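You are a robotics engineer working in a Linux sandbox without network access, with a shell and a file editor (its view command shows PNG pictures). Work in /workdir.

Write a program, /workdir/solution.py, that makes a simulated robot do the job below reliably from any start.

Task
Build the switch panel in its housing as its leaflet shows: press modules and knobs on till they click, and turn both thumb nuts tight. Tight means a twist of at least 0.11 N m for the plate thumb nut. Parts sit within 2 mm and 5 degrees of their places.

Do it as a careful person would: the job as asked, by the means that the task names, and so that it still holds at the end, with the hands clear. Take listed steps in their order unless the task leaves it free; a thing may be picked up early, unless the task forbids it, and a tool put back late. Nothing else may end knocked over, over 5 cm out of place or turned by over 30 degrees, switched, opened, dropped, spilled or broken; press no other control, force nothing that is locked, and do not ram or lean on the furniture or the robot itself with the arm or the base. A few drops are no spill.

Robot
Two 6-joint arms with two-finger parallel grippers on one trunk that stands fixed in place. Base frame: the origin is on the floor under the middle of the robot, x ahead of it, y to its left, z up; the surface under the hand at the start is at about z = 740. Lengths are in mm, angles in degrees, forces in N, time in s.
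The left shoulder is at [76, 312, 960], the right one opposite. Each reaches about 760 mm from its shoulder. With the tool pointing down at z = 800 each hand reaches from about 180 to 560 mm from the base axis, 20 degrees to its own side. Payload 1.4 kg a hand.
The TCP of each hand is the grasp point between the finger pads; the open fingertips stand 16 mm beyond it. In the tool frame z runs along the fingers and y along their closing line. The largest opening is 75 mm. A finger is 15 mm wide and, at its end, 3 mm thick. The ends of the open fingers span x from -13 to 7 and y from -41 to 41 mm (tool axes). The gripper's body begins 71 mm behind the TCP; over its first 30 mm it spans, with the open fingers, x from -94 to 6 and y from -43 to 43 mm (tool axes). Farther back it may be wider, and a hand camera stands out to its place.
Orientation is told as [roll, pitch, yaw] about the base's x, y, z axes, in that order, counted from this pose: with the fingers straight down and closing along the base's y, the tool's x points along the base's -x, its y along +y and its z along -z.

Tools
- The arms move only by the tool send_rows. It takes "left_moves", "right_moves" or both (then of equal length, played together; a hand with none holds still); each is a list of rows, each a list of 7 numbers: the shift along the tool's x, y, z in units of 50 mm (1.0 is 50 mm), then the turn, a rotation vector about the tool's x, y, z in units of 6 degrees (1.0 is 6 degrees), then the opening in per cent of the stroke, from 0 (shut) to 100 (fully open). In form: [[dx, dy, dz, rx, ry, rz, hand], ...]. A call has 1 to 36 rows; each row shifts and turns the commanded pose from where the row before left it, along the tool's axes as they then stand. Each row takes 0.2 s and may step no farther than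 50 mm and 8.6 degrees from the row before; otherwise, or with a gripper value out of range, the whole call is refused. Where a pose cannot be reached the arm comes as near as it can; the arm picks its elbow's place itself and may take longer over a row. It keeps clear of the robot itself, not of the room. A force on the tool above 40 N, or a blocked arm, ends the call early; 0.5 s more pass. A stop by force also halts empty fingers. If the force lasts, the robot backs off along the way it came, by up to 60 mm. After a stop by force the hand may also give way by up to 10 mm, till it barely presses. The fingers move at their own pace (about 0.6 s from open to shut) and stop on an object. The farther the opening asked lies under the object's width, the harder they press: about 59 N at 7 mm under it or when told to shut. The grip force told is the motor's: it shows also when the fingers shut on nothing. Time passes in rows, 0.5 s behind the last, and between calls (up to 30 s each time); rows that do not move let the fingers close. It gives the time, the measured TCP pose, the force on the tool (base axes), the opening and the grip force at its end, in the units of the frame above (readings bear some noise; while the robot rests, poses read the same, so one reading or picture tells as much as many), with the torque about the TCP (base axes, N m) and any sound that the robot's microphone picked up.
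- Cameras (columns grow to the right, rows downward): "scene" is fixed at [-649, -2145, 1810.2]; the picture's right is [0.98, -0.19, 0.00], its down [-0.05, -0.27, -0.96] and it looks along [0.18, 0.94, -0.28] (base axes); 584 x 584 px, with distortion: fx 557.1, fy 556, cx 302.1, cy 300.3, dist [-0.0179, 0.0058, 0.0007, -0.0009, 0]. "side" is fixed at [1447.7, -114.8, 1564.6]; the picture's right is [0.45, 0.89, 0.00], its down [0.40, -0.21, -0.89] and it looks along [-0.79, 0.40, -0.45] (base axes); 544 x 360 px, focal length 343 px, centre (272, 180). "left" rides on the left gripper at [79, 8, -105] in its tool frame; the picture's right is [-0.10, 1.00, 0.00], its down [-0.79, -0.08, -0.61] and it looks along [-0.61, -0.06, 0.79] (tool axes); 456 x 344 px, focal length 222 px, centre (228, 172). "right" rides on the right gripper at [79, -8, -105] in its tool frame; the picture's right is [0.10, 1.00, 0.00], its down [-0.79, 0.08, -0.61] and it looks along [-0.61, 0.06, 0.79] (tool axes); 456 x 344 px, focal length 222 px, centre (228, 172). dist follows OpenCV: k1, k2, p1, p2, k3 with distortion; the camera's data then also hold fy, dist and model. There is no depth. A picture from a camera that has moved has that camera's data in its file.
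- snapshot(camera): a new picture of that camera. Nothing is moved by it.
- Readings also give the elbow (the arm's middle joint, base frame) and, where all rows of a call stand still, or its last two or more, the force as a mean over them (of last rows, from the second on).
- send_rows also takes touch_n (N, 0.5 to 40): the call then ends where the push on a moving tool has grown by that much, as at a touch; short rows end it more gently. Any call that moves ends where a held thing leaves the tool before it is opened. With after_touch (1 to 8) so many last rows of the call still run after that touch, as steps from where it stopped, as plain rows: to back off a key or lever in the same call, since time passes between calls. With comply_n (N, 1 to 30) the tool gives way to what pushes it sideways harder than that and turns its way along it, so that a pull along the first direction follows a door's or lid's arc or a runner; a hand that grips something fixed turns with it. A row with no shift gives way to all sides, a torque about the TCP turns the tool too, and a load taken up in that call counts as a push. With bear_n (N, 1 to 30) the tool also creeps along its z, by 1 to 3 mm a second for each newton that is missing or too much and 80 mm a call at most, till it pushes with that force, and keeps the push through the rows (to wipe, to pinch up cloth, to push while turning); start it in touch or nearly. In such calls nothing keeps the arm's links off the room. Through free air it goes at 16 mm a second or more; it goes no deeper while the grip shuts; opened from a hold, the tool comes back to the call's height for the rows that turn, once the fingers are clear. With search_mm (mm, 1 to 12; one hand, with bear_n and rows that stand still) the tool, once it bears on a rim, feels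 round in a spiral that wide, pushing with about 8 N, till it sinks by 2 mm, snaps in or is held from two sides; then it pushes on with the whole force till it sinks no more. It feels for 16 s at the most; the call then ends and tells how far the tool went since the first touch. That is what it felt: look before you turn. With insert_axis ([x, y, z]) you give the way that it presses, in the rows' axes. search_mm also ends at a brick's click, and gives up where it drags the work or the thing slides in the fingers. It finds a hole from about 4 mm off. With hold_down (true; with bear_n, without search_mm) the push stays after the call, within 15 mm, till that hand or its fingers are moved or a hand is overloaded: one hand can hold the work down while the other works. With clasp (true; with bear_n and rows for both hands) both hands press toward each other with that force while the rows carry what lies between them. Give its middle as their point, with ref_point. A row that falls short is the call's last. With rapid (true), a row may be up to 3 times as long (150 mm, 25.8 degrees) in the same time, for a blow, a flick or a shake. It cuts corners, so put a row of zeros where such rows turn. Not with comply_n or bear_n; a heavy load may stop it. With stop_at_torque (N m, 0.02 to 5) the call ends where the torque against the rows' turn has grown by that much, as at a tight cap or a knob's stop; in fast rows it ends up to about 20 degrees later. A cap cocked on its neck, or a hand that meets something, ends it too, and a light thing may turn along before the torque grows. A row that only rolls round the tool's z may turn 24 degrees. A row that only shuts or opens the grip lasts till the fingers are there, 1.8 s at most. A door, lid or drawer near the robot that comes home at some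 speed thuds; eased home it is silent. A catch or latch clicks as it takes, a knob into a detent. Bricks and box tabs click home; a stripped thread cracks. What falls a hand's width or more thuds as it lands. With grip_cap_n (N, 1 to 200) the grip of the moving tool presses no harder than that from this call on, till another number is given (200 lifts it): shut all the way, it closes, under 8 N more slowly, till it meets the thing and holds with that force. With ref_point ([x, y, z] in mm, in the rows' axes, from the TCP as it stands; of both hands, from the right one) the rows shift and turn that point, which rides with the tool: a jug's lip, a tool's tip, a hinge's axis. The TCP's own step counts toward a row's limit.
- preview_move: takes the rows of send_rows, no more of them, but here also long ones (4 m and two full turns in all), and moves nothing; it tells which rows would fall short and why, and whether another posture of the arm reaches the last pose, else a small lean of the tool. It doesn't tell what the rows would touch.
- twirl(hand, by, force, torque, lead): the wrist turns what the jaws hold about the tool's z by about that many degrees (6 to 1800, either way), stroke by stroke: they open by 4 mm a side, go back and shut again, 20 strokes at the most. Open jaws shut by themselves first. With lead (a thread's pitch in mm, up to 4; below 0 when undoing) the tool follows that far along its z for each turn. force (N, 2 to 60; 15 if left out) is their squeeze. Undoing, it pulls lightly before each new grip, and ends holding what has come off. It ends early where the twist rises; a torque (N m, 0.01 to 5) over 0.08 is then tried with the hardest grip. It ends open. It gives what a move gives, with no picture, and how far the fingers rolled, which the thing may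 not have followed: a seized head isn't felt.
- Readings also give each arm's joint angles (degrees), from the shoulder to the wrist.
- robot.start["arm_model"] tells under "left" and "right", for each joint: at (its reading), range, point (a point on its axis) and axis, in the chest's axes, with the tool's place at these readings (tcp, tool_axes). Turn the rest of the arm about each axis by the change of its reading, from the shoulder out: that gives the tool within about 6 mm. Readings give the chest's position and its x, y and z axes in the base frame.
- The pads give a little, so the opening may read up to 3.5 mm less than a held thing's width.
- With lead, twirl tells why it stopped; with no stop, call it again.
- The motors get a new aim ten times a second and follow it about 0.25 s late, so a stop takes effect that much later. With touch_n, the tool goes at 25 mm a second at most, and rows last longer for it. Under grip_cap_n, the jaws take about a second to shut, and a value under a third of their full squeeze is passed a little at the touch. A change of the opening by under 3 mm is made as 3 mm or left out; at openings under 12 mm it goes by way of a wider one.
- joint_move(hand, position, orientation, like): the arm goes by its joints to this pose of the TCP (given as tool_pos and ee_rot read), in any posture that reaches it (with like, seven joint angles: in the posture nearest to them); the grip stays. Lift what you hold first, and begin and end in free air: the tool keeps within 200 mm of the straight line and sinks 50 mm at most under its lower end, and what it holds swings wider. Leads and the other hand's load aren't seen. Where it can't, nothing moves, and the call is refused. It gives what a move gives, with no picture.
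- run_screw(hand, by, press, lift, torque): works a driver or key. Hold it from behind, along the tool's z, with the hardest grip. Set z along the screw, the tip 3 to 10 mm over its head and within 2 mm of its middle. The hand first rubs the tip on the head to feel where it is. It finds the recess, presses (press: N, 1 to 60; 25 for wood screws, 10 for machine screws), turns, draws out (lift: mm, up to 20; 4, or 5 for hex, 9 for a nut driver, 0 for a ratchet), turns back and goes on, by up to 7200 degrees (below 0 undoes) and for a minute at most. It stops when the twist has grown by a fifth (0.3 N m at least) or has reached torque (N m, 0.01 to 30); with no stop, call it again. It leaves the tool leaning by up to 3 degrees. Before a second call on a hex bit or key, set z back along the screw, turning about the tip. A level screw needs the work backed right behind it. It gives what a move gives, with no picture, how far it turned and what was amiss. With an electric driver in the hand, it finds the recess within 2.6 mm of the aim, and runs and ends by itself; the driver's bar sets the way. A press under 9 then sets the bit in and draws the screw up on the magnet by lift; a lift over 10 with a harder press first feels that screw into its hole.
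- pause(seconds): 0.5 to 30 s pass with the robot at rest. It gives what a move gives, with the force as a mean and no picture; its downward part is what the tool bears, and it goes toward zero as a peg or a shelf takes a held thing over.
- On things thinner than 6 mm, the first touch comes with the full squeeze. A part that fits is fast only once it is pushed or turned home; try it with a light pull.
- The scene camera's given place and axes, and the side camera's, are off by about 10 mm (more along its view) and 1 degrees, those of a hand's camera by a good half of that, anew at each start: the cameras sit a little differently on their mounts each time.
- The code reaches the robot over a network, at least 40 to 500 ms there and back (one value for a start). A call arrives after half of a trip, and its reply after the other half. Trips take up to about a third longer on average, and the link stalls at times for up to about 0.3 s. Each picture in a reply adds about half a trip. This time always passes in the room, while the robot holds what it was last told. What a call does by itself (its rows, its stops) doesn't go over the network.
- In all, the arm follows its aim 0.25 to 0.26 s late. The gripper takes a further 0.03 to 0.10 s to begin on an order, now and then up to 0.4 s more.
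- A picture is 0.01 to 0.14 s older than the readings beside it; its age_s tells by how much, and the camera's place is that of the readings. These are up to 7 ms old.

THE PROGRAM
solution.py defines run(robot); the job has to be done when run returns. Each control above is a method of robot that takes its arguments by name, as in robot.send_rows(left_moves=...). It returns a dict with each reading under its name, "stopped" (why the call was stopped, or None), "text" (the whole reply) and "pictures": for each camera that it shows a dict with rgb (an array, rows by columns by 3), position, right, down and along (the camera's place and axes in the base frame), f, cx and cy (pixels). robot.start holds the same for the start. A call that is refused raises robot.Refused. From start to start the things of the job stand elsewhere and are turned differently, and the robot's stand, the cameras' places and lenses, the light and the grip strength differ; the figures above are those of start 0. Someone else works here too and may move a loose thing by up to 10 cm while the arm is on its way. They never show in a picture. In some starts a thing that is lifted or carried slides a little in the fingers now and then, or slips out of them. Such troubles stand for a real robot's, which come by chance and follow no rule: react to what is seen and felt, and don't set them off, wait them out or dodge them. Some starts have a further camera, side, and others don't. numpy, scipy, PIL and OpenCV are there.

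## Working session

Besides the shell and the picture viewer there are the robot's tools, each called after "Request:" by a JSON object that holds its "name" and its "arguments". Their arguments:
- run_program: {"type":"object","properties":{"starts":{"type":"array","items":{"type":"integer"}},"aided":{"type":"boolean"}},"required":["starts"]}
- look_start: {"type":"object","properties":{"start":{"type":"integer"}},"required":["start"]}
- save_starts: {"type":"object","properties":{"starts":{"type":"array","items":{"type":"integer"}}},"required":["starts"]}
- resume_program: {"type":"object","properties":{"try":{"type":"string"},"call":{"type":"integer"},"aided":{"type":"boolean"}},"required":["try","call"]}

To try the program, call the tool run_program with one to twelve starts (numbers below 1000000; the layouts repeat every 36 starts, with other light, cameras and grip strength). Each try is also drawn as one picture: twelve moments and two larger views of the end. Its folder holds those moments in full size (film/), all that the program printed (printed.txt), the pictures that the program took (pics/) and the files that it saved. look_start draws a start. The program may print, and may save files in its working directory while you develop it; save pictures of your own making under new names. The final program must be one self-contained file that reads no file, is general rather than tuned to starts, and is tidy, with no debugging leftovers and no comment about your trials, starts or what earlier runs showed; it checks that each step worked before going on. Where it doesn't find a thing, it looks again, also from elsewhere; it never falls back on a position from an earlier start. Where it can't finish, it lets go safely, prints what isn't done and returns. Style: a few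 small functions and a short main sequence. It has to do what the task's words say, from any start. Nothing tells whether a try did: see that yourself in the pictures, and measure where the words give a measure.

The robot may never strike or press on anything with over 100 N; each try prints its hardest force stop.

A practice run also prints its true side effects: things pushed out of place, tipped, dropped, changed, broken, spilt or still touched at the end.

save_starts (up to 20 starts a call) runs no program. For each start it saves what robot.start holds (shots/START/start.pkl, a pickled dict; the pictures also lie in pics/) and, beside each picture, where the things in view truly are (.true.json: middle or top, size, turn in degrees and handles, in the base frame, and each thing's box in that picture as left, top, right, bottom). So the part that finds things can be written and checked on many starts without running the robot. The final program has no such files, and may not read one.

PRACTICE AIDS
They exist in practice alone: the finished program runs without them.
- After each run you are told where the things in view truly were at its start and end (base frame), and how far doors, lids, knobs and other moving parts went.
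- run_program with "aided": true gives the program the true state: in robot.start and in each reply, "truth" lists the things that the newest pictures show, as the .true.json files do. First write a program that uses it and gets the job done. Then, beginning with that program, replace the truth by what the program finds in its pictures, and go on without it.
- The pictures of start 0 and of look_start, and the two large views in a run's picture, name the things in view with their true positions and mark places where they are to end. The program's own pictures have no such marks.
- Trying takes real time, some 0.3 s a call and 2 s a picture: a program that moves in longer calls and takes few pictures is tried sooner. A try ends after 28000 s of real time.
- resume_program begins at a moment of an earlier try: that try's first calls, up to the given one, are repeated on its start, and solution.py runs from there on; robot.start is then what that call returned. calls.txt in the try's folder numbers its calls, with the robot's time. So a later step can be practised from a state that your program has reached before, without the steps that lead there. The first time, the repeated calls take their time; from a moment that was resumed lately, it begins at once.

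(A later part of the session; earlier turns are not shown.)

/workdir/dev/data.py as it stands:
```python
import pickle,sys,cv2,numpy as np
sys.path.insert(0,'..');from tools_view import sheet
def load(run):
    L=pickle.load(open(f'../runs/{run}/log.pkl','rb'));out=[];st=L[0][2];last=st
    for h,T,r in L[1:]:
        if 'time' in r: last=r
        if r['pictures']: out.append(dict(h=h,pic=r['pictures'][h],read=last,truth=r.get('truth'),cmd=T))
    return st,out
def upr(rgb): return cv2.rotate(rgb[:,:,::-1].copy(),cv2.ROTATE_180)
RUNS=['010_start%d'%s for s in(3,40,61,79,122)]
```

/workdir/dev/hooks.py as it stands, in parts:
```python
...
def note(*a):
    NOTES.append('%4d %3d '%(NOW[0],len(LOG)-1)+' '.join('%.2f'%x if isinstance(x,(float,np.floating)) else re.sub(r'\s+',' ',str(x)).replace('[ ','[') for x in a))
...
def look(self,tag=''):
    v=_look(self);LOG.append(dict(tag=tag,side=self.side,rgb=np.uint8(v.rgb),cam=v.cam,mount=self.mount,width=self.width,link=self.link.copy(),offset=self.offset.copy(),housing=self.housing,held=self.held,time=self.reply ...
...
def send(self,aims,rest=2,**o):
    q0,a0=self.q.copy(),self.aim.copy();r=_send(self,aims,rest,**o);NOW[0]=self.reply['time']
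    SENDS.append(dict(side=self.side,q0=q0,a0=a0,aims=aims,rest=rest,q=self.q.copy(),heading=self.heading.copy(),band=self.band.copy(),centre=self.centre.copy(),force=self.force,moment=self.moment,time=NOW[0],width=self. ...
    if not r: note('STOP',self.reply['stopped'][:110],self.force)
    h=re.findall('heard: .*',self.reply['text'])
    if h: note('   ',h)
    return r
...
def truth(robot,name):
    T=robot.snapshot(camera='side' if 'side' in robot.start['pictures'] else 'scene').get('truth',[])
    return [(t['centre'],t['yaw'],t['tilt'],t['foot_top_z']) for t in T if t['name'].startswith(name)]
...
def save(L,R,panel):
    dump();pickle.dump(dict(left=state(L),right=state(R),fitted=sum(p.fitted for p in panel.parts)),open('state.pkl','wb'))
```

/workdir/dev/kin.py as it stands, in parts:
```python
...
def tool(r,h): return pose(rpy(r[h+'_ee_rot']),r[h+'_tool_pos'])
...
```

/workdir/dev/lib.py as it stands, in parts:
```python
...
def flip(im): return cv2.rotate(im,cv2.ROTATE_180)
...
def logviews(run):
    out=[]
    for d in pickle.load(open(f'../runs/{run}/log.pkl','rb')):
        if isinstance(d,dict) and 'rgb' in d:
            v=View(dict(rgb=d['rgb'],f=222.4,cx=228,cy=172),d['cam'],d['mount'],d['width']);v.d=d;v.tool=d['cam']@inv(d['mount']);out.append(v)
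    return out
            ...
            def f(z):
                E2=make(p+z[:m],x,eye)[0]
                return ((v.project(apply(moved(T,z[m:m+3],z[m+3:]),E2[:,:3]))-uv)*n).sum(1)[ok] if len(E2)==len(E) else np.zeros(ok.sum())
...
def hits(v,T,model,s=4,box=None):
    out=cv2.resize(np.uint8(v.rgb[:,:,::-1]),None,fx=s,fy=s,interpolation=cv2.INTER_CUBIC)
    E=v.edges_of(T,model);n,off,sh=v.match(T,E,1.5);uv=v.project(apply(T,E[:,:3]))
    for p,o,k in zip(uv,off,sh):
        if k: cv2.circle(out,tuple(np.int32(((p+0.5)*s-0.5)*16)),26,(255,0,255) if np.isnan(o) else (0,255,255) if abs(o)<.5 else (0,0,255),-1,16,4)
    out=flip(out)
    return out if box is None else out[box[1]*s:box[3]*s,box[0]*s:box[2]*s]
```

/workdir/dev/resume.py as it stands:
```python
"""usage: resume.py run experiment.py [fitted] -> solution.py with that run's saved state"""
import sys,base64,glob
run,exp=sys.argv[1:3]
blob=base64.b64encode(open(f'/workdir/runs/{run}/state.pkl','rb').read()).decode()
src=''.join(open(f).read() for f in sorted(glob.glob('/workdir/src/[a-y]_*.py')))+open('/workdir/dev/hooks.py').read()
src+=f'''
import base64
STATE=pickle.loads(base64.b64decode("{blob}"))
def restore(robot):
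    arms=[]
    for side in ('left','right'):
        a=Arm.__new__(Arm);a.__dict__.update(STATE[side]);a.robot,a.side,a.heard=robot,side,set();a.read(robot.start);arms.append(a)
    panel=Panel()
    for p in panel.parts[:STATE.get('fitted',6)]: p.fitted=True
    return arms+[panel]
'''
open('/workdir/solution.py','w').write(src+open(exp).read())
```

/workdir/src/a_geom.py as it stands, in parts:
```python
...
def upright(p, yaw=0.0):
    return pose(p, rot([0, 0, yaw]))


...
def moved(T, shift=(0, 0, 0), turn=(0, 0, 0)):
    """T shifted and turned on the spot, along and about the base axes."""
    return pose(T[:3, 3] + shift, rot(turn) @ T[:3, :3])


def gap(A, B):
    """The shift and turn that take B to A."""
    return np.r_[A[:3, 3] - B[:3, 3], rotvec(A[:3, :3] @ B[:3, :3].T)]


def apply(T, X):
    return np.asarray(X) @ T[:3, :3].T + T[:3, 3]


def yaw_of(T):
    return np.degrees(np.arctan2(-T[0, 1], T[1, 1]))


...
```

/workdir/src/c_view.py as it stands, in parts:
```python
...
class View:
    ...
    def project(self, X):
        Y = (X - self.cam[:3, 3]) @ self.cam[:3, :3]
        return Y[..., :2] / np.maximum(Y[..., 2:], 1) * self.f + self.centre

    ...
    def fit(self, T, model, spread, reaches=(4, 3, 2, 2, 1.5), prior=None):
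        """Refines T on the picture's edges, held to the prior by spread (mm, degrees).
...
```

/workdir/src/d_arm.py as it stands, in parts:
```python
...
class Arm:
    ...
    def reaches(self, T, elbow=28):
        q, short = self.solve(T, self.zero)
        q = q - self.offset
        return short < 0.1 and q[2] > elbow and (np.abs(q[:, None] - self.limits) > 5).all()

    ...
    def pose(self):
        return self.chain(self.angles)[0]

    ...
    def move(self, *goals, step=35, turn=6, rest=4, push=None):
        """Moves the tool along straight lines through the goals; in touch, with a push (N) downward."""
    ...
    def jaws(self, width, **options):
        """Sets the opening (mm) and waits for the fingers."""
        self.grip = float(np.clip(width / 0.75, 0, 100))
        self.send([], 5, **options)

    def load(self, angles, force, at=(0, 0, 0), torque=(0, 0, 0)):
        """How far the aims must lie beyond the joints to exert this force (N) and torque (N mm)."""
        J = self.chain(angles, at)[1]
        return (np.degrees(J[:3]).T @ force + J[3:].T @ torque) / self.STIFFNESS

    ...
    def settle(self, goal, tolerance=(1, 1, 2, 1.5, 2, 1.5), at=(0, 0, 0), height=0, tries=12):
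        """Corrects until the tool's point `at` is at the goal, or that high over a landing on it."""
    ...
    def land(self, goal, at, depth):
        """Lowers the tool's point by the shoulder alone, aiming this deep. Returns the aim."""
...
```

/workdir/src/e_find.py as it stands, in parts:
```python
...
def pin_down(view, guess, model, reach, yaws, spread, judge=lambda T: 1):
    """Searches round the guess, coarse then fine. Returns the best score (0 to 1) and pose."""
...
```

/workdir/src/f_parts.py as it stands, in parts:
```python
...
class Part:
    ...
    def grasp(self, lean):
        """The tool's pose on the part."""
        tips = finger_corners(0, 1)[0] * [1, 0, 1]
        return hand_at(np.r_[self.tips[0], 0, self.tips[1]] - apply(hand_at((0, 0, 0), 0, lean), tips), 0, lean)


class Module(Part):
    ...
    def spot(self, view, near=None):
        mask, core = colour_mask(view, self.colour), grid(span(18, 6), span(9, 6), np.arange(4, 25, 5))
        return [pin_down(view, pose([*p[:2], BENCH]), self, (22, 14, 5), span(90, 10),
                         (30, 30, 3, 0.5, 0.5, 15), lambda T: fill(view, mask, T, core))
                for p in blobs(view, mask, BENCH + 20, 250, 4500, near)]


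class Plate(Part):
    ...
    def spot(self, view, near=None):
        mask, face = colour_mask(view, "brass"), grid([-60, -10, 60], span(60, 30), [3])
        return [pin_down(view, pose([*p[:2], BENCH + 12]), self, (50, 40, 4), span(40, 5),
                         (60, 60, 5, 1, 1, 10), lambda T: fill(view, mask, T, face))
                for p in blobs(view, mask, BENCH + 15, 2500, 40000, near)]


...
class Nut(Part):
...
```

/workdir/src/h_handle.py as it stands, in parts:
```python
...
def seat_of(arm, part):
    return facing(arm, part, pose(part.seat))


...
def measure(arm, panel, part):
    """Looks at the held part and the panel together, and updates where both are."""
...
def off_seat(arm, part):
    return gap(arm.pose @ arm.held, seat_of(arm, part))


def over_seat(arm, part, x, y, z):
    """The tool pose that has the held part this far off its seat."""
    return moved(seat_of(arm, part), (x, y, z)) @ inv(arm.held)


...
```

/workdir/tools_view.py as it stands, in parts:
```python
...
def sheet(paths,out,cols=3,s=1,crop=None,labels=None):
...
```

Request:
{"name": "resume_program", "arguments": {"try": "017_start0", "call": 310, "aided": true}}

```text
start 0: the program ran to its end; ended at 596 s after 50 calls; force stops 0; side effects: gs nut2 is still touched; picture: runs/018_start0/film.png
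truly, at the start (base frame, mm): brass cover plate middle [590.0, -185.0, 760.0], turned -90.0 degrees; black dimmer module middle [630.0, 231.0, 764.0], turned -81.0 degrees; white switch module middle [404.0, 245.0, 760.0], turned -94.0 degrees; blue dimmer module middle [402.0, 132.0, 764.0], turned -121.0 degrees; red switch module middle [545.0, 242.0, 760.0], turned -122.0 degrees; yellow dimmer module middle [505.0, 175.0, 764.0], turned -99.0 degrees; green switch module middle [471.0, 237.0, 760.0], turned -83.0 degrees; plate thumb nut middle [415.0, -9.0, 755.0], turned -91.0 degrees; plate thumb nut middle [425.0, -58.0, 755.0], turned -94.0 degrees; black dimmer knob middle [425.0, -110.0, 756.0], turned -90.0 degrees; blue dimmer knob middle [425.0, -162.0, 756.0], turned -90.0 degrees; yellow dimmer knob middle [425.0, -214.0, 756.0], turned -90.0 degrees; water pipe leaflet middle [420.0, 696.0, 873.0], turned 180.0 degrees
truly, at the end (base frame, mm): brass cover plate middle [560.0, 30.0, 792.0], turned -90.0 degrees; black dimmer module middle [594.0, 61.0, 783.0], turned -90.0 degrees; white switch module middle [594.0, 30.0, 779.0], turned -91.0 degrees; blue dimmer module middle [594.0, -1.0, 783.0], turned -90.0 degrees; red switch module middle [526.0, 61.0, 779.0], turned -90.0 degrees; yellow dimmer module middle [526.0, 30.0, 783.0], turned -91.0 degrees; green switch module middle [526.0, -1.0, 779.0], turned -91.0 degrees; plate thumb nut middle [572.0, -29.0, 798.0], turned -82.0 degrees; black dimmer knob middle [425.0, -110.0, 756.0], turned -90.0 degrees; blue dimmer knob middle [425.0, -162.0, 756.0], turned -90.0 degrees; yellow dimmer knob middle [425.0, -214.0, 756.0], turned -90.0 degrees; switch panel leaflet middle [795.0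, -42.0, 873.0], turned -88.0 degrees; water pipe leaflet middle [420.0, 696.0, 873.0], turned 180.0 degrees
```

```bash
cd /workdir && cut -c1-190 runs/018_start0/notes.txt; cd dev; cat > last.py <<'E'
from lib import *
V=logviews(sys.argv[1]);ks=[int(k) for k in sys.argv[2].split(',')];b=[int(k) for k in sys.argv[3].split(',')] if len(sys.argv)>3 else (0,0,456,344);s=float(sys.argv[4]) if len(sys.argv)>4 else 1
sheet([flip(np.uint8(V[k].rgb[:,:,::-1])) for k in ks],'../v/a.png',int(1830//((b[2]-b[0])*s)),s,b,[k%len(V) for k in ks])
E
python3 last.py 018_start0 1,-5,-4,-3,-2,-1 110,140,350,300 2.5
```

```text
 524  -1 2 [-2.2 -0.6 0.1 0.2 0.5 0.2] [-10.4 -8.8 -0.8]
 526  -1 5 [-2.8 -1.2 -0.8 0. 0.5 0.1] [-2.9 -3.3 2.3]
 527  -1 8 [-3.4 -1.6 -2. -0.1 0.6 0.2] [0. 0. 6.8]
 532  -1 [-1.9 -0.6 0.6 0.2 0.1 0.2]
 537   1 0.86 [-1.7 -0.6 -0.2 0.4 -0.1 0.3]
 537   1 [([560.0, 30.0, 792.0], -90.0, 0, [784.0, 800.0])]
 544   3 spot 65 0.25 [1.6 1.6 0.6 0. 0. -0. ]
 547   4 spot 30 0.28 [-1. -0.4 -0.5 0. 0. 0. ]
 553   4 down 2 [1.2 0.7 1.8 -0.1 -0.1 -0. ]
 553   5 spot 0 0.25 [0.2 -0.9 -1.3 0. 0. 0. ]
 570   5 settle 11
 572   5 shut 17.40
 574   5 lean 33.04
 577   6 measure 0.90 [0.7 0.6 0.9 -0.1 0.1 -0. ] 0.85 [-1.5 0.1 -2.1 0.1 -0.1 0.4] off [1.7 1.3 29.9 -0.2 0. -0. ]
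 579   7 measure 0.81 [0.7 -0.1 -0. -0. 0. -0. ] 0.79 [0.3 0.6 0.1 0.2 -0.2 -0. ] off [0.4 -0.4 13.5 -0.2 -0.4 0.1]
 583   7 2
 583   8 measure 0.91 [0.5 0.3 -0.3 -0. 0.1 -0. ] 0.77 [-0.2 0.4 0.1 0.3 -0.1 0.1] off [1.2 -0. 12.3 -0.1 -0.5 -0.1]
 585   8  landed [1.3 0.1 1.8 -0.2 -0.4 -0.1]
 586   8  feel 0 [0.8 -0.4 1.2 -0.3 -0.3 -0.1]
 588   8  feel 1 [1.6 -0.6 1.5 -0.4 -0.5 -0.2]
 590   8  feel 2 [2.5 -0.1 1.2 -0.3 -0.6 -0.2]
 593   8  feel 3 [4.4 0. 1. -0.2 -0.8 -0.3]
 595   8  feel 4 [7.6 -1. -2.7 -0.5 -1.3 -0.6]
 595   8 False
 595   9 measure 0.77 [0.3 0.3 -0.1 -0. 0.1 -0. ] 0.81 [0.2 -0.6 -0.9 0.1 -0.2 -0.1] off [8.1 -0.6 7.3 -0.3 -1.3 -0.6]
 595   9 [([572.0, -29.0, 798.0], -82.0, 3, [790.0, 806.0])]
```

View /workdir/v/a.png

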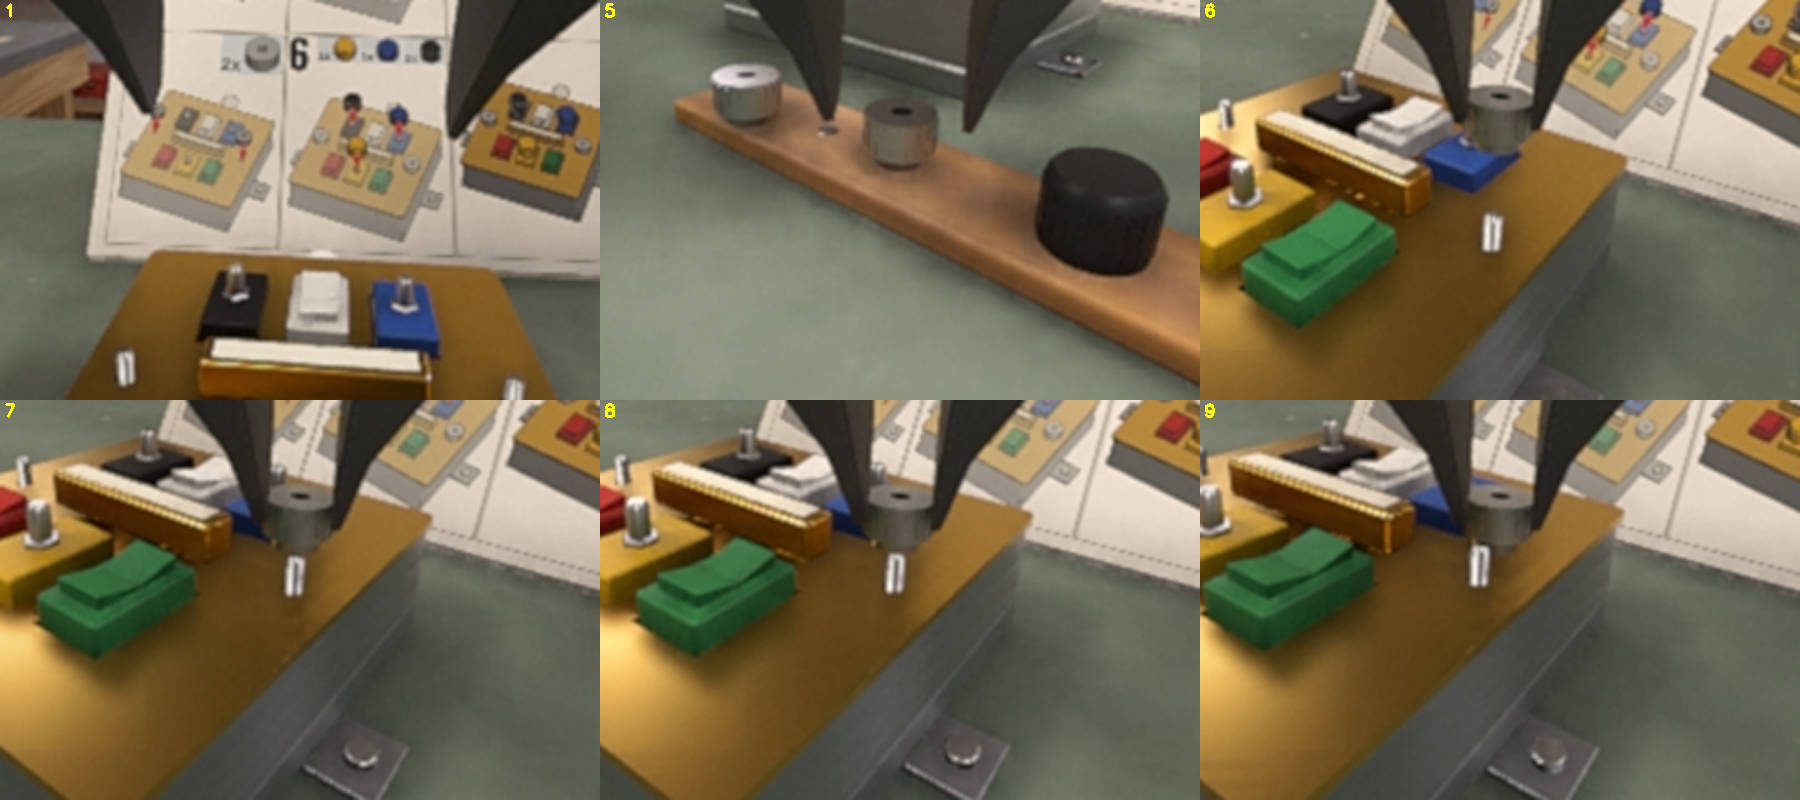

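```bash
cd /workdir/dev; cat > t.py <<'E'
from lib import *
V=logviews('018_start0');nut=Nut((0,-60));ims=[]
for k in (3,4,5,6,8,9):
    v=V[k]
    if k<6: s,T=max(nut.spot(v,np.array([444,-68,0])),key=lambda f:f[0]-norm(f[1][:2,3]-[444,-68])/100);print(T[:3,3],(inv(v.d['housing'])@T)[:3,3]+[560,30,783])
    else: T=v.fit(v.tool@v.d['held'],nut,(8,8,8,.3,.3,.1))[0];print(gap(T,v.tool@V[6].d['held']))
    c=np.int32(v.size-1-v.project(apply(T,[0,0,8])));ims.append(hits(v,T,nut,11,(c[0]-27,c[1]-23,c[0]+27,c[1]+23)))
sheet(ims,'../v/a.png',3)
E
python3 t.py
```

```text
[441.62 -65.49 750.43] [422.99 -57.56 748.58]
[440.58 -65.88 749.98] [421.96 -57.97 748.12]
[440.78 -66.76 748.65] [422.18 -58.85 746.8 ]
[-5.06 -1.28  3.01 -0.03 -0.01 -0.  ]
[ 4.15  2.13 -0.71 -0.09  0.18 -0.  ]
[ 4.14  2.01 -0.54 -0.14  0.28 -0.  ]
```

View /workdir/v/a.png

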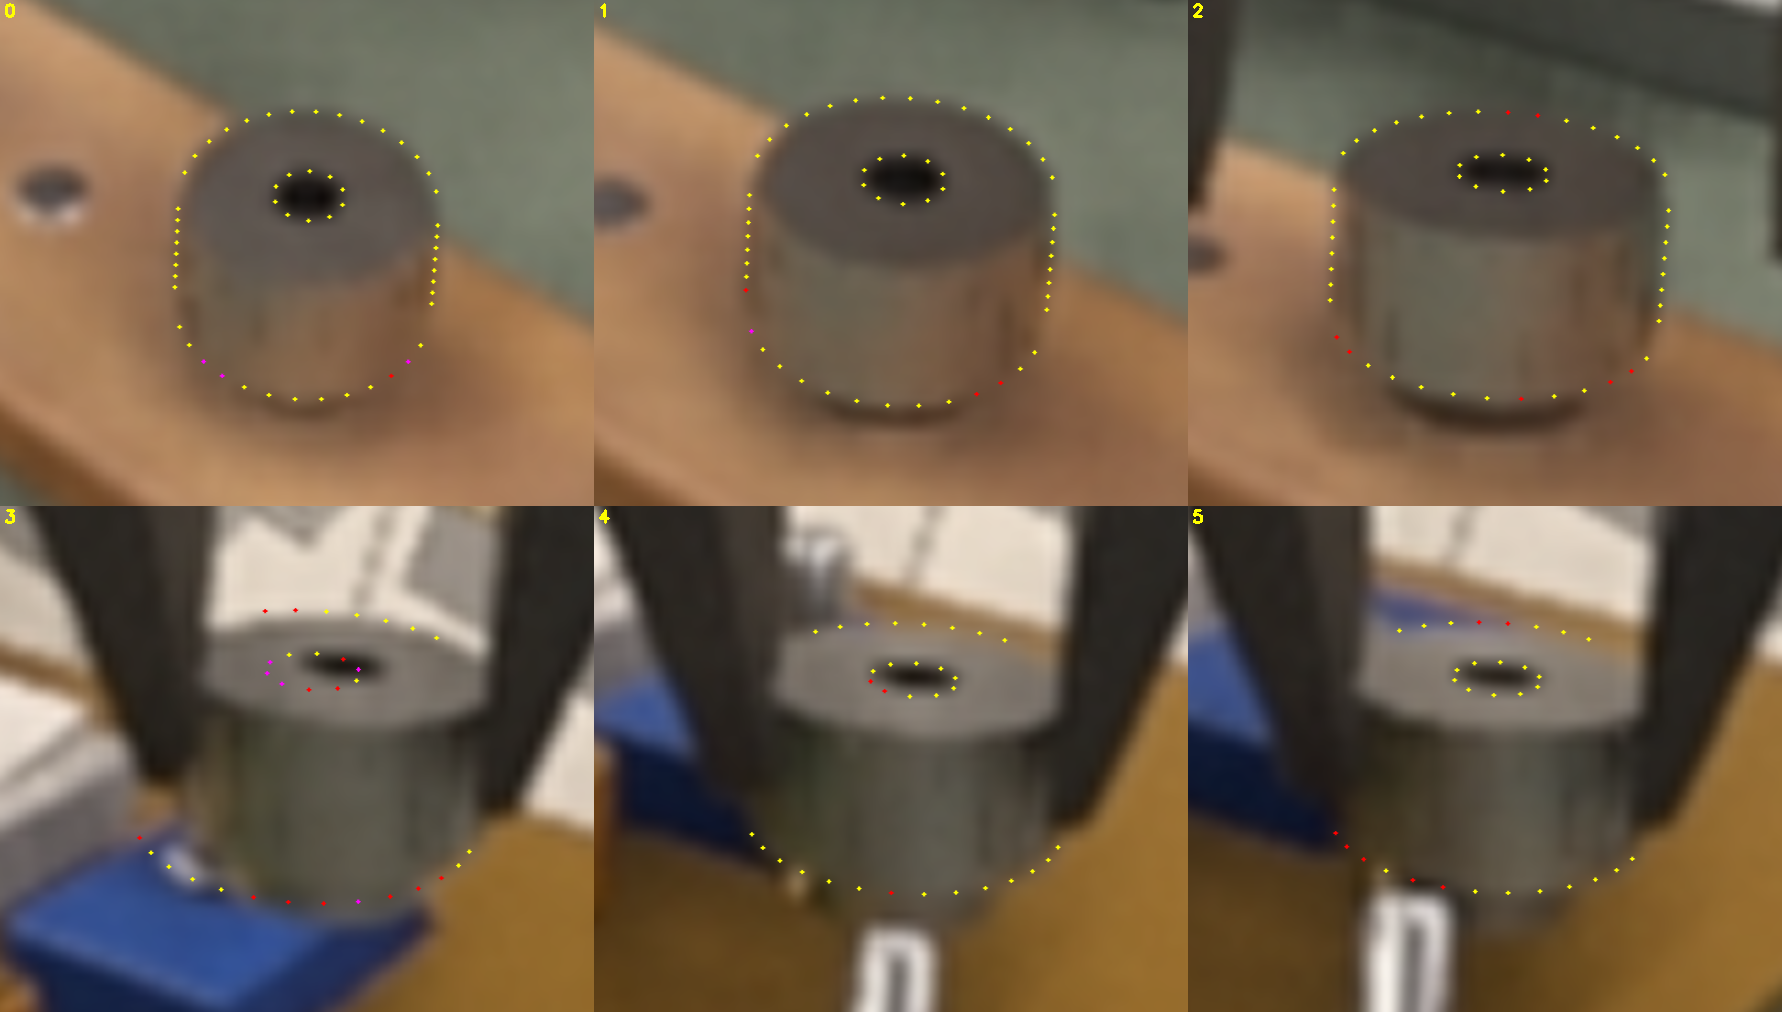

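```bash
cd /workdir && cat > dev/e15.py <<'E'
def run(robot):
    L,R,panel=restore(robot);part=panel.nuts[1]
    try:
        R.held=inv(R.pose)@moved(R.pose@R.held,(3.3,1.4,-.7));at=R.held[:3,3];held=R.held
        R.move(moved(R.pose,(0,0,15)),push=0)
        d=seat_of(R,part)[:3,0];e=seat_of(R,part)[:3,1]
        R.move(over_seat(R,part,0,0,18));measure(R,panel,part);R.held=held
        for r,t in ((4,0),(-4,0),(3,0),(-3,0),(2,0),(-2,0),(0,2),(0,-2),(1,0),(-1,0),(0,1),(0,0)):
            x,y=(d*r+e*t)[:2];G=over_seat(R,part,x,y,part.rim)
            R.move(moved(G,(0,0,9)),push=0);n=R.settle(G,(0.5,0.4,2.5,1,1.5,1),at,5)
            aim=R.land(G,at,3);q=R.angles;Z=lambda:np.r_[off_seat(R,part)[:3]@d,off_seat(R,part)[:3]@e,off_seat(R,part)[2]]
            a=Z();R.send([aim+R.load(q,(0,0,-3),at)],2);b=Z();R.send([aim],2);c=Z()
            v=R.look('peck');s,H=pin_down(v,R.housing,panel,(3,3,3),(0,),(3,3,3,.5,.5,.5));g=gap(R.pose@held,H@pose(part.seat))[:3]
            note(r,t,n,a,b,c,'seen',np.r_[g@d,g@e,g[2]],truth(robot,'plate th')[-1])
    finally: save(L,R,panel)
E
cd dev && python3 resume.py 018_start0 e15.py; tail -4 ../runs/018_start0/calls.txt | cut -c1-100
```

```text
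357 593.2 s send_rows
358 595.5 s send_rows
359 595.7 s snapshot
360 596.1 s snapshot
```

Request:
{"name": "resume_program", "arguments": {"try": "018_start0", "call": 358, "aided": true}}

```text
start 0: the program ran to its end; ended at 729 s after 111 calls; force stops 0; side effects: gs nut2 is still touched; picture: runs/019_start0/film.png
truly, at the start (base frame, mm): brass cover plate middle [590.0, -185.0, 760.0], turned -90.0 degrees; black dimmer module middle [630.0, 231.0, 764.0], turned -81.0 degrees; white switch module middle [404.0, 245.0, 760.0], turned -94.0 degrees; blue dimmer module middle [402.0, 132.0, 764.0], turned -121.0 degrees; red switch module middle [545.0, 242.0, 760.0], turned -122.0 degrees; yellow dimmer module middle [505.0, 175.0, 764.0], turned -99.0 degrees; green switch module middle [471.0, 237.0, 760.0], turned -83.0 degrees; plate thumb nut middle [415.0, -9.0, 755.0], turned -91.0 degrees; plate thumb nut middle [425.0, -58.0, 755.0], turned -94.0 degrees; black dimmer knob middle [425.0, -110.0, 756.0], turned -90.0 degrees; blue dimmer knob middle [425.0, -162.0, 756.0], turned -90.0 degrees; yellow dimmer knob middle [425.0, -214.0, 756.0], turned -90.0 degrees; water pipe leaflet middle [420.0, 696.0, 873.0], turned 180.0 degrees
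truly, at the end (base frame, mm): brass cover plate middle [560.0, 30.0, 792.0], turned -90.0 degrees; black dimmer module middle [594.0, 61.0, 783.0], turned -90.0 degrees; white switch module middle [594.0, 30.0, 779.0], turned -91.0 degrees; blue dimmer module middle [594.0, -1.0, 783.0], turned -90.0 degrees; red switch module middle [526.0, 61.0, 779.0], turned -90.0 degrees; yellow dimmer module middle [526.0, 30.0, 783.0], turned -91.0 degrees; green switch module middle [526.0, -1.0, 779.0], turned -91.0 degrees; plate thumb nut middle [415.0, -9.0, 755.0], turned -91.0 degrees; plate thumb nut middle [560.0, -30.0, 799.0], turned -84.0 degrees; black dimmer knob middle [425.0, -110.0, 756.0], turned -90.0 degrees; blue dimmer knob middle [425.0, -162.0, 756.0], turned -90.0 degrees; yellow dimmer knob middle [425.0, -214.0, 756.0], turned -90.0 degrees; switch panel leaflet middle [795.0, -42.0, 873.0], turned -88.0 degrees; water pipe leaflet middle [420.0, 696.0, 873.0], turned 180.0 degrees
```

```bash
cd /workdir && cut -c1-190 runs/019_start0/notes.txt; cd dev; python3 last.py 019_start0 1,2,3,4,5,6,7,8,9,10,11,12 200,165,260,230 5
```

```text
 599   0 measure 0.81 [-0.2 0. -1.2 -0. 0. -0. ] 0.85 [0.6 0.1 1.8 0.3 -0.3 0.1] off [3.4 1.7 25.8 0.5 -0.8 0. ]
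 608   1 4 0 2 [4.2 0.1 11. ] [3.4 -0.3 9.1] [3.9 -0.3 10. ] seen [4.2 -0.5 11.3] ([563.0, -28.0, 804.0], -80.0, 5, [796.0, 812.0])
 615   2 -4 0 1 [-4. 0.2 10.4] [-4.3 0. 9.6] [-3.6 0. 10.4] seen [-3.6 -0.1 12. ] ([557.0, -31.0, 805.0], -81.0, 3, [797.0, 813.0])
 623   3 3 0 1 [2.5 -0. 10. ] [1.9 -0.2 9. ] [2.8 -0.2 9.7] seen [3. -0.2 11.4] ([562.0, -28.0, 804.0], -81.0, 4, [796.0, 812.0])
 632   4 -3 0 2 [-3.3 -0.4 10. ] [-3.7 -0.4 9.2] [-2.9 -0.4 9.8] seen [-2.7 -1.3 11.4] ([558.0, -32.0, 805.0], -82.0, 2, [797.0, 812.0])
 643   5 2 0 3 [1.9 0.1 11.3] [-1.3 0. 3.8] [-0.4 0. 4.6] seen [-0.6 -0.5 5.8] ([560.0, -30.0, 799.0], -83.0, 0, [792.0, 806.0])
 654   6 -2 0 3 [-2. -0.1 8.7] [-1.2 -0.2 3.9] [-0.4 -0.2 4.5] seen [-0.3 -0.6 5.9] ([560.0, -30.0, 799.0], -84.0, 0, [792.0, 806.0])
 663   7 0 2 2 [-0.4 1.9 9.4] [-0.9 1.8 8.8] [-0.3 1.8 9.5] seen [0.1 1.9 10.9] ([559.0, -28.0, 805.0], -83.0, 1, [797.0, 812.0])
 676   8 0 -2 4 [-0.4 -2.1 9.1] [-1.6 -1.4 3.7] [-0.9 -1.3 4.5] seen [-0.8 -0.7 5.9] ([560.0, -30.0, 799.0], -84.0, 0, [792.0, 806.0])
 696   9 1 0 9 [1.4 0. 9.4] [0.7 0. 9. ] [1.7 0. 9.2] seen [1.8 0.2 11. ] ([562.0, -29.0, 805.0], -84.0, 1, [797.0, 812.0])
 710  10 -1 0 5 [-0.6 -0.1 4.5] [-1.3 -0.1 3.7] [-0.7 -0.1 4.4] seen [-0.7 -0.6 5.9] ([560.0, -30.0, 799.0], -85.0, 0, [792.0, 806.0])
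 718  11 0 1 1 [-0.7 0.2 4.5] [-1.6 0.2 3.8] [-0.8 0.2 4.3] seen [-0.8 -0.6 5.9] ([560.0, -30.0, 799.0], -84.0, 0, [792.0, 806.0])
 728  12 0 0 3 [-1.5 0.2 5.8] [-1.6 0.2 4.1] [-1.1 0.2 4.6] seen [-0.9 -0.7 6.1] ([560.0, -30.0, 799.0], -84.0, 0, [792.0, 806.0])
```

View /workdir/v/a.png

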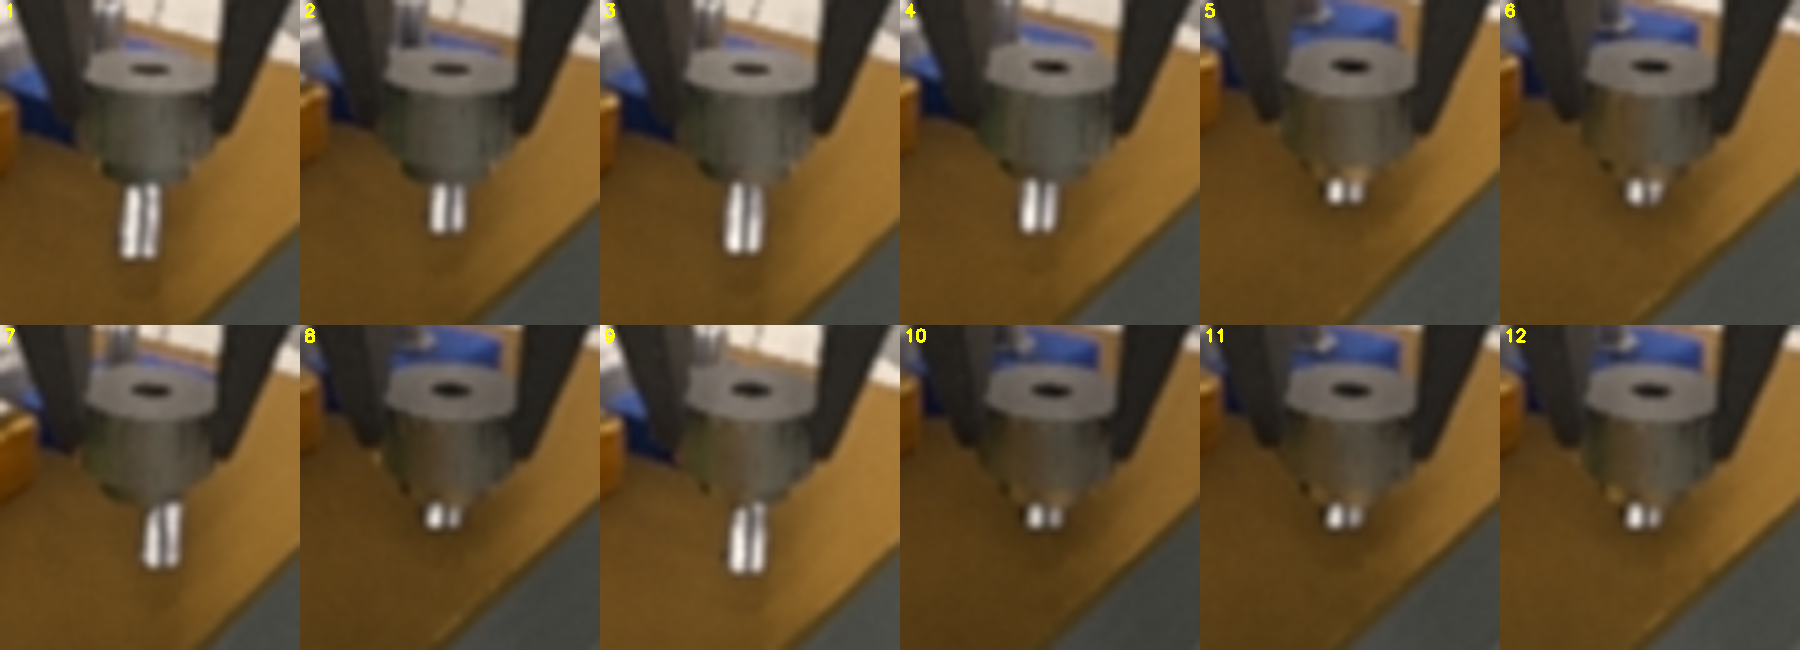

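```bash
cd /workdir && cat > dev/e16.py <<'E'
def run(robot):
    L,R,panel=restore(robot);part=panel.nuts[1]
    try:
        S=seat_of(R,part);S[:2,3]=(R.pose@R.held)[:2,3]
        for lean in (26,32,40,47): note(lean,[y for y in range(-80,81,10) if R.reaches(S@upright((0,0,0),y)@part.grasp(lean),25)])
        G0=R.pose;c=S[:3,3]
        def about(T,a): return pose(c)@upright((0,0,0),a)@pose(-c)@T
        def tr(): t=truth(robot,'plate th');return [x for x in t if x[0][0]>500]
        R.move(*[about(G0,a) for a in range(-10,-41,-10)],push=3);note('first',gap(R.pose,about(G0,-40)),R.force,R.moment,tr())
        G=lambda a,z=0: moved(S@upright((0,0,0),a)@part.grasp(32),(0,0,z+1))
        for k in range(16):
            R.move(R.pose,push=0,rest=1);R.jaws(32)
            R.move(*[G(a,2) for a in range(-30,41,10)]);e=gap(R.pose,G(40));n=R.settle(G(40),(2,2,2.5,3,3,4))
            R.jaws(0,grip_cap_n=25);w=R.width;y0=yaw_of(R.pose);t0=tr()
            ok=R.move(*[G(a,-1) for a in range(30,-41,-10)],push=1,turn=5.1)
            note(k,e[:3],n,w,t0[0][1],'|',ok,y0-yaw_of(R.pose),gap(R.pose,G(-40)),R.force,R.moment[2],tr())
            if gap(R.pose,G(-40))[5]>6: break
        R.look()
    finally: save(L,R,panel)
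E
cd dev && python3 resume.py 019_start0 e16.py; tail -3 ../runs/019_start0/calls.txt | cut -c1-100
```

```text
467 728.7 s send_rows
468 728.9 s snapshot
469 729.3 s snapshot
```

Request:
{"name": "resume_program", "arguments": {"try": "019_start0", "call": 467, "aided": true}}

```text
start 0: the program ran to its end; ended at 993 s after 122 calls; force stops 0; side effects: gs nut2 is still touched; picture: runs/020_start0/film.png
truly, at the start (base frame, mm): brass cover plate middle [590.0, -185.0, 760.0], turned -90.0 degrees; black dimmer module middle [630.0, 231.0, 764.0], turned -81.0 degrees; white switch module middle [404.0, 245.0, 760.0], turned -94.0 degrees; blue dimmer module middle [402.0, 132.0, 764.0], turned -121.0 degrees; red switch module middle [545.0, 242.0, 760.0], turned -122.0 degrees; yellow dimmer module middle [505.0, 175.0, 764.0], turned -99.0 degrees; green switch module middle [471.0, 237.0, 760.0], turned -83.0 degrees; plate thumb nut middle [415.0, -9.0, 755.0], turned -91.0 degrees; plate thumb nut middle [425.0, -58.0, 755.0], turned -94.0 degrees; black dimmer knob middle [425.0, -110.0, 756.0], turned -90.0 degrees; blue dimmer knob middle [425.0, -162.0, 756.0], turned -90.0 degrees; yellow dimmer knob middle [425.0, -214.0, 756.0], turned -90.0 degrees; water pipe leaflet middle [420.0, 696.0, 873.0], turned 180.0 degrees
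truly, at the end (base frame, mm): brass cover plate middle [560.0, 30.0, 792.0], turned -90.0 degrees; black dimmer module middle [594.0, 61.0, 783.0], turned -90.0 degrees; white switch module middle [594.0, 30.0, 779.0], turned -91.0 degrees; blue dimmer module middle [594.0, -1.0, 783.0], turned -90.0 degrees; red switch module middle [526.0, 61.0, 779.0], turned -90.0 degrees; yellow dimmer module middle [526.0, 30.0, 783.0], turned -91.0 degrees; green switch module middle [526.0, -1.0, 779.0], turned -91.0 degrees; plate thumb nut middle [415.0, -9.0, 755.0], turned -91.0 degrees; plate thumb nut middle [560.0, -30.0, 796.0], turned 29.0 degrees; black dimmer knob middle [425.0, -110.0, 756.0], turned -90.0 degrees; blue dimmer knob middle [425.0, -162.0, 756.0], turned -90.0 degrees; yellow dimmer knob middle [425.0, -214.0, 756.0], turned -90.0 degrees; switch panel leaflet middle [795.0, -42.0, 873.0], turned -88.0 degrees; water pipe leaflet middle [420.0, 696.0, 873.0], turned 180.0 degrees
```

```bash
cd /workdir && cut -c10-220 runs/020_start0/notes.txt
```

```text
26 [-40, -30, -20, -10, 0, 10, 20, 30, 40]
32 [-50, -40, -30, -20, -10, 0, 10, 20, 30, 40, 50]
40 [-60, -50, -40, -30, -20, -10, 0, 10, 20, 30, 40, 50, 60]
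47 [-60, -50, -40, -30, -20, -10, 0, 10, 20, 30, 40, 50, 60]
first [-0.7 -1.1 -0.6 -0.1 -0. 0. ] [-11. -7.8 2.1] [0.1 -0. 0.1] [([560.0, -30.0, 799.0], -124.0, 0, [792.0, 806.0])]
0 [-0.6 -0.6 3.4] 1 17.70 -124.00 | True 79.64 [-0.2 -0.7 -0.7 -0. -0.2 0. ] [-12.1 -8.3 0.9] 0.07 [([560.0, -30.0, 799.0], 154.0, 0, [792.0, 806.0])]
1 [0.1 0.1 3.4] 1 18.00 153.00 | True 80.13 [-1.1 -1. 0.5 -0.2 -0. 0.1] [-12.5 -9.5 1.6] 0.11 [([560.0, -30.0, 799.0], 73.0, 0, [792.0, 806.0])]
2 [-1.4 -0.6 0.5] 0 18.00 72.00 | True 79.85 [-1.5 -0.7 0.4 -0.2 0.2 0.2] [-14. -8.3 1.9] 0.12 [([560.0, -30.0, 799.0], -5.0, 0, [792.0, 806.0])]
3 [-0.9 1. 1.1] 0 17.10 -3.00 | True 80.28 [-0. -0.8 0.8 -0.3 -0.1 -0. ] [-12.3 -8.3 1.7] 0.11 [([560.0, -30.0, 798.0], -82.0, 0, [791.0, 805.0])]
4 [-1.8 -0.9 1.2] 0 17.40 -83.00 | True 79.73 [-1.5 -0.5 0.7 -0.4 0.4 0.5] [-13.5 -9.3 2.8] 0.13 [([560.0, -30.0, 798.0], -168.0, 0, [791.0, 805.0])]
5 [-0.2 -0.5 2.2] 0 17.70 -168.00 | True 79.90 [-1.3 -0.9 2. -0.2 0.1 0.4] [-12.4 -8.6 1.5] 0.14 [([560.0, -30.0, 798.0], 110.0, 0, [791.0, 805.0])]
6 [-0.7 -1.3 1.4] 0 18.00 110.00 | True 79.98 [-1.8 -0.5 1.4 -0.4 0.1 0.1] [-13.3 -8.1 1.8] 0.09 [([560.0, -30.0, 798.0], 30.0, 0, [791.0, 805.0])]
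7 [-0.1 -1.1 1.9] 0 18.00 30.00 | True 80.20 [-0. -1. 1.7 -0.3 -0. 0.1] [-8.7 -6.1 3.4] 0.11 [([560.0, -30.0, 798.0], -38.0, 0, [791.0, 805.0])]
8 [0.3 -0. 2.3] 0 17.40 -38.00 | True 80.07 [-0.6 -1.2 1.6 -0.5 -0.2 0.2] [-11.1 -6.2 2.1] 0.10 [([560.0, -30.0, 798.0], -123.0, 0, [791.0, 805.0])]
9 [0.5 0.5 2.8] 1 17.70 -123.00 | True 80.09 [-1.9 -0.5 -1.3 -0.3 0.2 0.3] [-12. -8.7 1.8] 0.13 [([560.0, -30.0, 797.0], 155.0, 0, [790.0, 804.0])]
10 [-0.9 0.7 0.2] 0 18.00 155.00 | True 80.22 [-1. -0.5 0.1 -0.5 0.3 0. ] [-6. -3.4 2.3] 0.09 [([560.0, -30.0, 797.0], 74.0, 0, [790.0, 804.0])]
11 [-1.4 0.7 1.6] 0 18.00 74.00 | True 80.15 [-0.6 -0.7 1.5 -0.3 0.3 0.2] [-11.1 -7.4 3.3] 0.13 [([560.0, -30.0, 797.0], -4.0, 0, [790.0, 804.0])]
12 [0.3 -0. 1.3] 0 16.80 -2.00 | True 80.41 [-0.5 -0.8 1.3 -0.2 -0.2 -0.1] [-12.5 -7.3 1.4] 0.10 [([560.0, -30.0, 797.0], -82.0, 0, [790.0, 804.0])]
13 [-0.7 -0.7 1.3] 0 17.40 -82.00 | True 80.15 [-1.2 -0.7 0.4 -0.2 -0.2 0. ] [-12.5 -8.6 1.2] 0.12 [([560.0, -30.0, 797.0], -168.0, 0, [790.0, 804.0])]
14 [-0.1 0.2 0.6] 0 17.70 -168.00 | True 80.09 [-0.8 -0.7 0.3 -0.5 0.2 -0.1] [-10.9 -6.4 2.4] 0.13 [([560.0, -30.0, 796.0], 109.0, 0, [789.0, 803.0])]
15 [0.2 -0.7 2.8] 4 18.00 109.00 | True 79.93 [0.1 -1.3 1.7 -0.1 -0.5 0.4] [-12.5 -7.4 2.7] 0.11 [([560.0, -30.0, 796.0], 29.0, 0, [789.0, 803.0])]
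```

```bash
cd /workdir && cat > dev/e17.py <<'E'
def run(robot):
    L,R,panel=restore(robot);part=panel.nuts[1]
    try:
        S=seat_of(R,part);S[:2,3]+=S[:2,0]*-.6
        def tr(): t=truth(robot,'plate th');return [(x[1],x[3][0]) for x in t if x[0][0]>500]
        G=lambda a,z=0: moved(S@upright((0,0,0),a)@part.grasp(32),(0,0,z+1));tight=0
        for k in range(18):
            R.move(R.pose,push=0,rest=1);R.jaws(32)
            R.move(*[G(a,1) for a in range(-30,41,10)]);n=R.settle(G(40),(2,2,2.5,3,3,4))
            R.jaws(0,grip_cap_n=[12,12,25,40,59][tight]);t0=tr();out=[]
            for b in (20,0,-20,-40):
                R.move(G(b+10,-1),G(b,-1),push=1,turn=5.1,rest=2);out.append((gap(R.pose,G(b))[5],R.moment[2]*10))
            t1=tr();d=(t0[0][0]-t1[0][0]+90)%360-90
            note(k,R.reply['right_finger_force'],d,t1,np.array(out).T,R.heard)
            tight+=d<45
            if tight>4: break
        R.look()
    finally: save(L,R,panel)
E
cd dev && python3 resume.py 020_start0 e17.py; cat > lastsend.sh <<'E'
grep send_rows /workdir/runs/$1/calls.txt | tail -1
E
sh lastsend.sh 020_start0
```

```text
587 992.4 s send_rows
```

Request:
{"name": "resume_program", "arguments": {"try": "020_start0", "call": 587, "aided": true}}

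```text
start 0: the program ran to its end; ended at 1295 s after 161 calls; force stops 0; side effects: gs nut2 is still touched; picture: runs/021_start0/film.png
truly, at the start (base frame, mm): brass cover plate middle [590.0, -185.0, 760.0], turned -90.0 degrees; black dimmer module middle [630.0, 231.0, 764.0], turned -81.0 degrees; white switch module middle [404.0, 245.0, 760.0], turned -94.0 degrees; blue dimmer module middle [402.0, 132.0, 764.0], turned -121.0 degrees; red switch module middle [545.0, 242.0, 760.0], turned -122.0 degrees; yellow dimmer module middle [505.0, 175.0, 764.0], turned -99.0 degrees; green switch module middle [471.0, 237.0, 760.0], turned -83.0 degrees; plate thumb nut middle [415.0, -9.0, 755.0], turned -91.0 degrees; plate thumb nut middle [425.0, -58.0, 755.0], turned -94.0 degrees; black dimmer knob middle [425.0, -110.0, 756.0], turned -90.0 degrees; blue dimmer knob middle [425.0, -162.0, 756.0], turned -90.0 degrees; yellow dimmer knob middle [425.0, -214.0, 756.0], turned -90.0 degrees; water pipe leaflet middle [420.0, 696.0, 873.0], turned 180.0 degrees
truly, at the end (base frame, mm): brass cover plate middle [560.0, 30.0, 792.0], turned -90.0 degrees; black dimmer module middle [594.0, 61.0, 783.0], turned -90.0 degrees; white switch module middle [594.0, 30.0, 779.0], turned -91.0 degrees; blue dimmer module middle [594.0, -1.0, 783.0], turned -90.0 degrees; red switch module middle [526.0, 61.0, 779.0], turned -90.0 degrees; yellow dimmer module middle [526.0, 30.0, 783.0], turned -91.0 degrees; green switch module middle [526.0, -1.0, 779.0], turned -91.0 degrees; plate thumb nut middle [415.0, -9.0, 755.0], turned -91.0 degrees; plate thumb nut middle [560.0, -30.0, 794.0], turned -120.0 degrees; black dimmer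 knob middle [425.0, -110.0, 756.0], turned -90.0 degrees; blue dimmer knob middle [425.0, -162.0, 756.0], turned -90.0 degrees; yellow dimmer knob middle [425.0, -214.0, 756.0], turned -90.0 degrees; switch panel leaflet middle [795.0, -42.0, 873.0], turned -88.0 degrees; water pipe leaflet middle [420.0, 696.0, 873.0], turned 180.0 degrees
```

```bash
cd /workdir && cut -c10-220 runs/021_start0/notes.txt
```

```text
0 11.40 63.00 [(-34.0, 789.0)] [[0.2 -0. 0.1 0.2] [1.1 1.3 1.6 1.1]] set()
1 13.80 85.00 [(-119.0, 789.0)] [[0.3 0. 0.1 0.2] [1.2 1.2 0.8 1.1]] set()
2 14.80 84.00 [(154.0, 789.0)] [[-0. 0.1 -0.2 0.2] [0.8 1.3 1.1 1. ]] set()
3 10.20 79.00 [(75.0, 789.0)] [[-0. -0.1 0. -0. ] [0.7 1.1 1.1 1. ]] set()
4 10.20 66.00 [(9.0, 788.0)] [[0. -0.2 -0.2 -0.1] [0.9 1. 1.1 1.2]] set()
5 12.20 87.00 [(-79.0, 788.0)] [[0.1 -0.1 0.3 -0. ] [1.3 1.1 1.3 0.7]] set()
6 14.40 83.00 [(-162.0, 788.0)] [[0.1 -0. 0.3 0.2] [1.3 1. 1. 1. ]] set()
7 10.20 80.00 [(117.0, 788.0)] [[0. -0. 0. 0. ] [0.8 1.2 1.2 1.2]] set()
8 15.40 79.00 [(38.0, 788.0)] [[-0. 0. 0.2 0.1] [1.1 0.6 1.1 1.1]] set()
9 13.70 75.00 [(-36.0, 788.0)] [[0.2 -0.1 0.1 0.2] [0.9 1.3 1.4 1. ]] set()
10 7.70 46.00 [(-82.0, 787.0)] [[0.1 0.5 0.2 -0.3] [1. 2.4 1.5 1.2]] set()
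11 9.60 0.00 [(-82.0, 787.0)] [[-0.1 0.4 0.5 -0.2] [1. 2.4 1.9 1.1]] set()
12 8.00 0.00 [(-82.0, 787.0)] [[-0. 0.3 0.2 -0.4] [1.4 2.1 2. 0.5]] set()
13 25.40 7.00 [(-89.0, 787.0)] [[0.2 0.2 0.8 -0.7] [1.9 1.7 3. -0.5]] set()
14 36.70 12.00 [(-101.0, 787.0)] [[1.7 0.4 1.4 0.8] [5.1 2. 4. 2.4]] set()
15 59.30 19.00 [(-120.0, 787.0)] [[2.4 3. 0.5 1.9] [5.6 6.2 2.1 5.3]] set()
```

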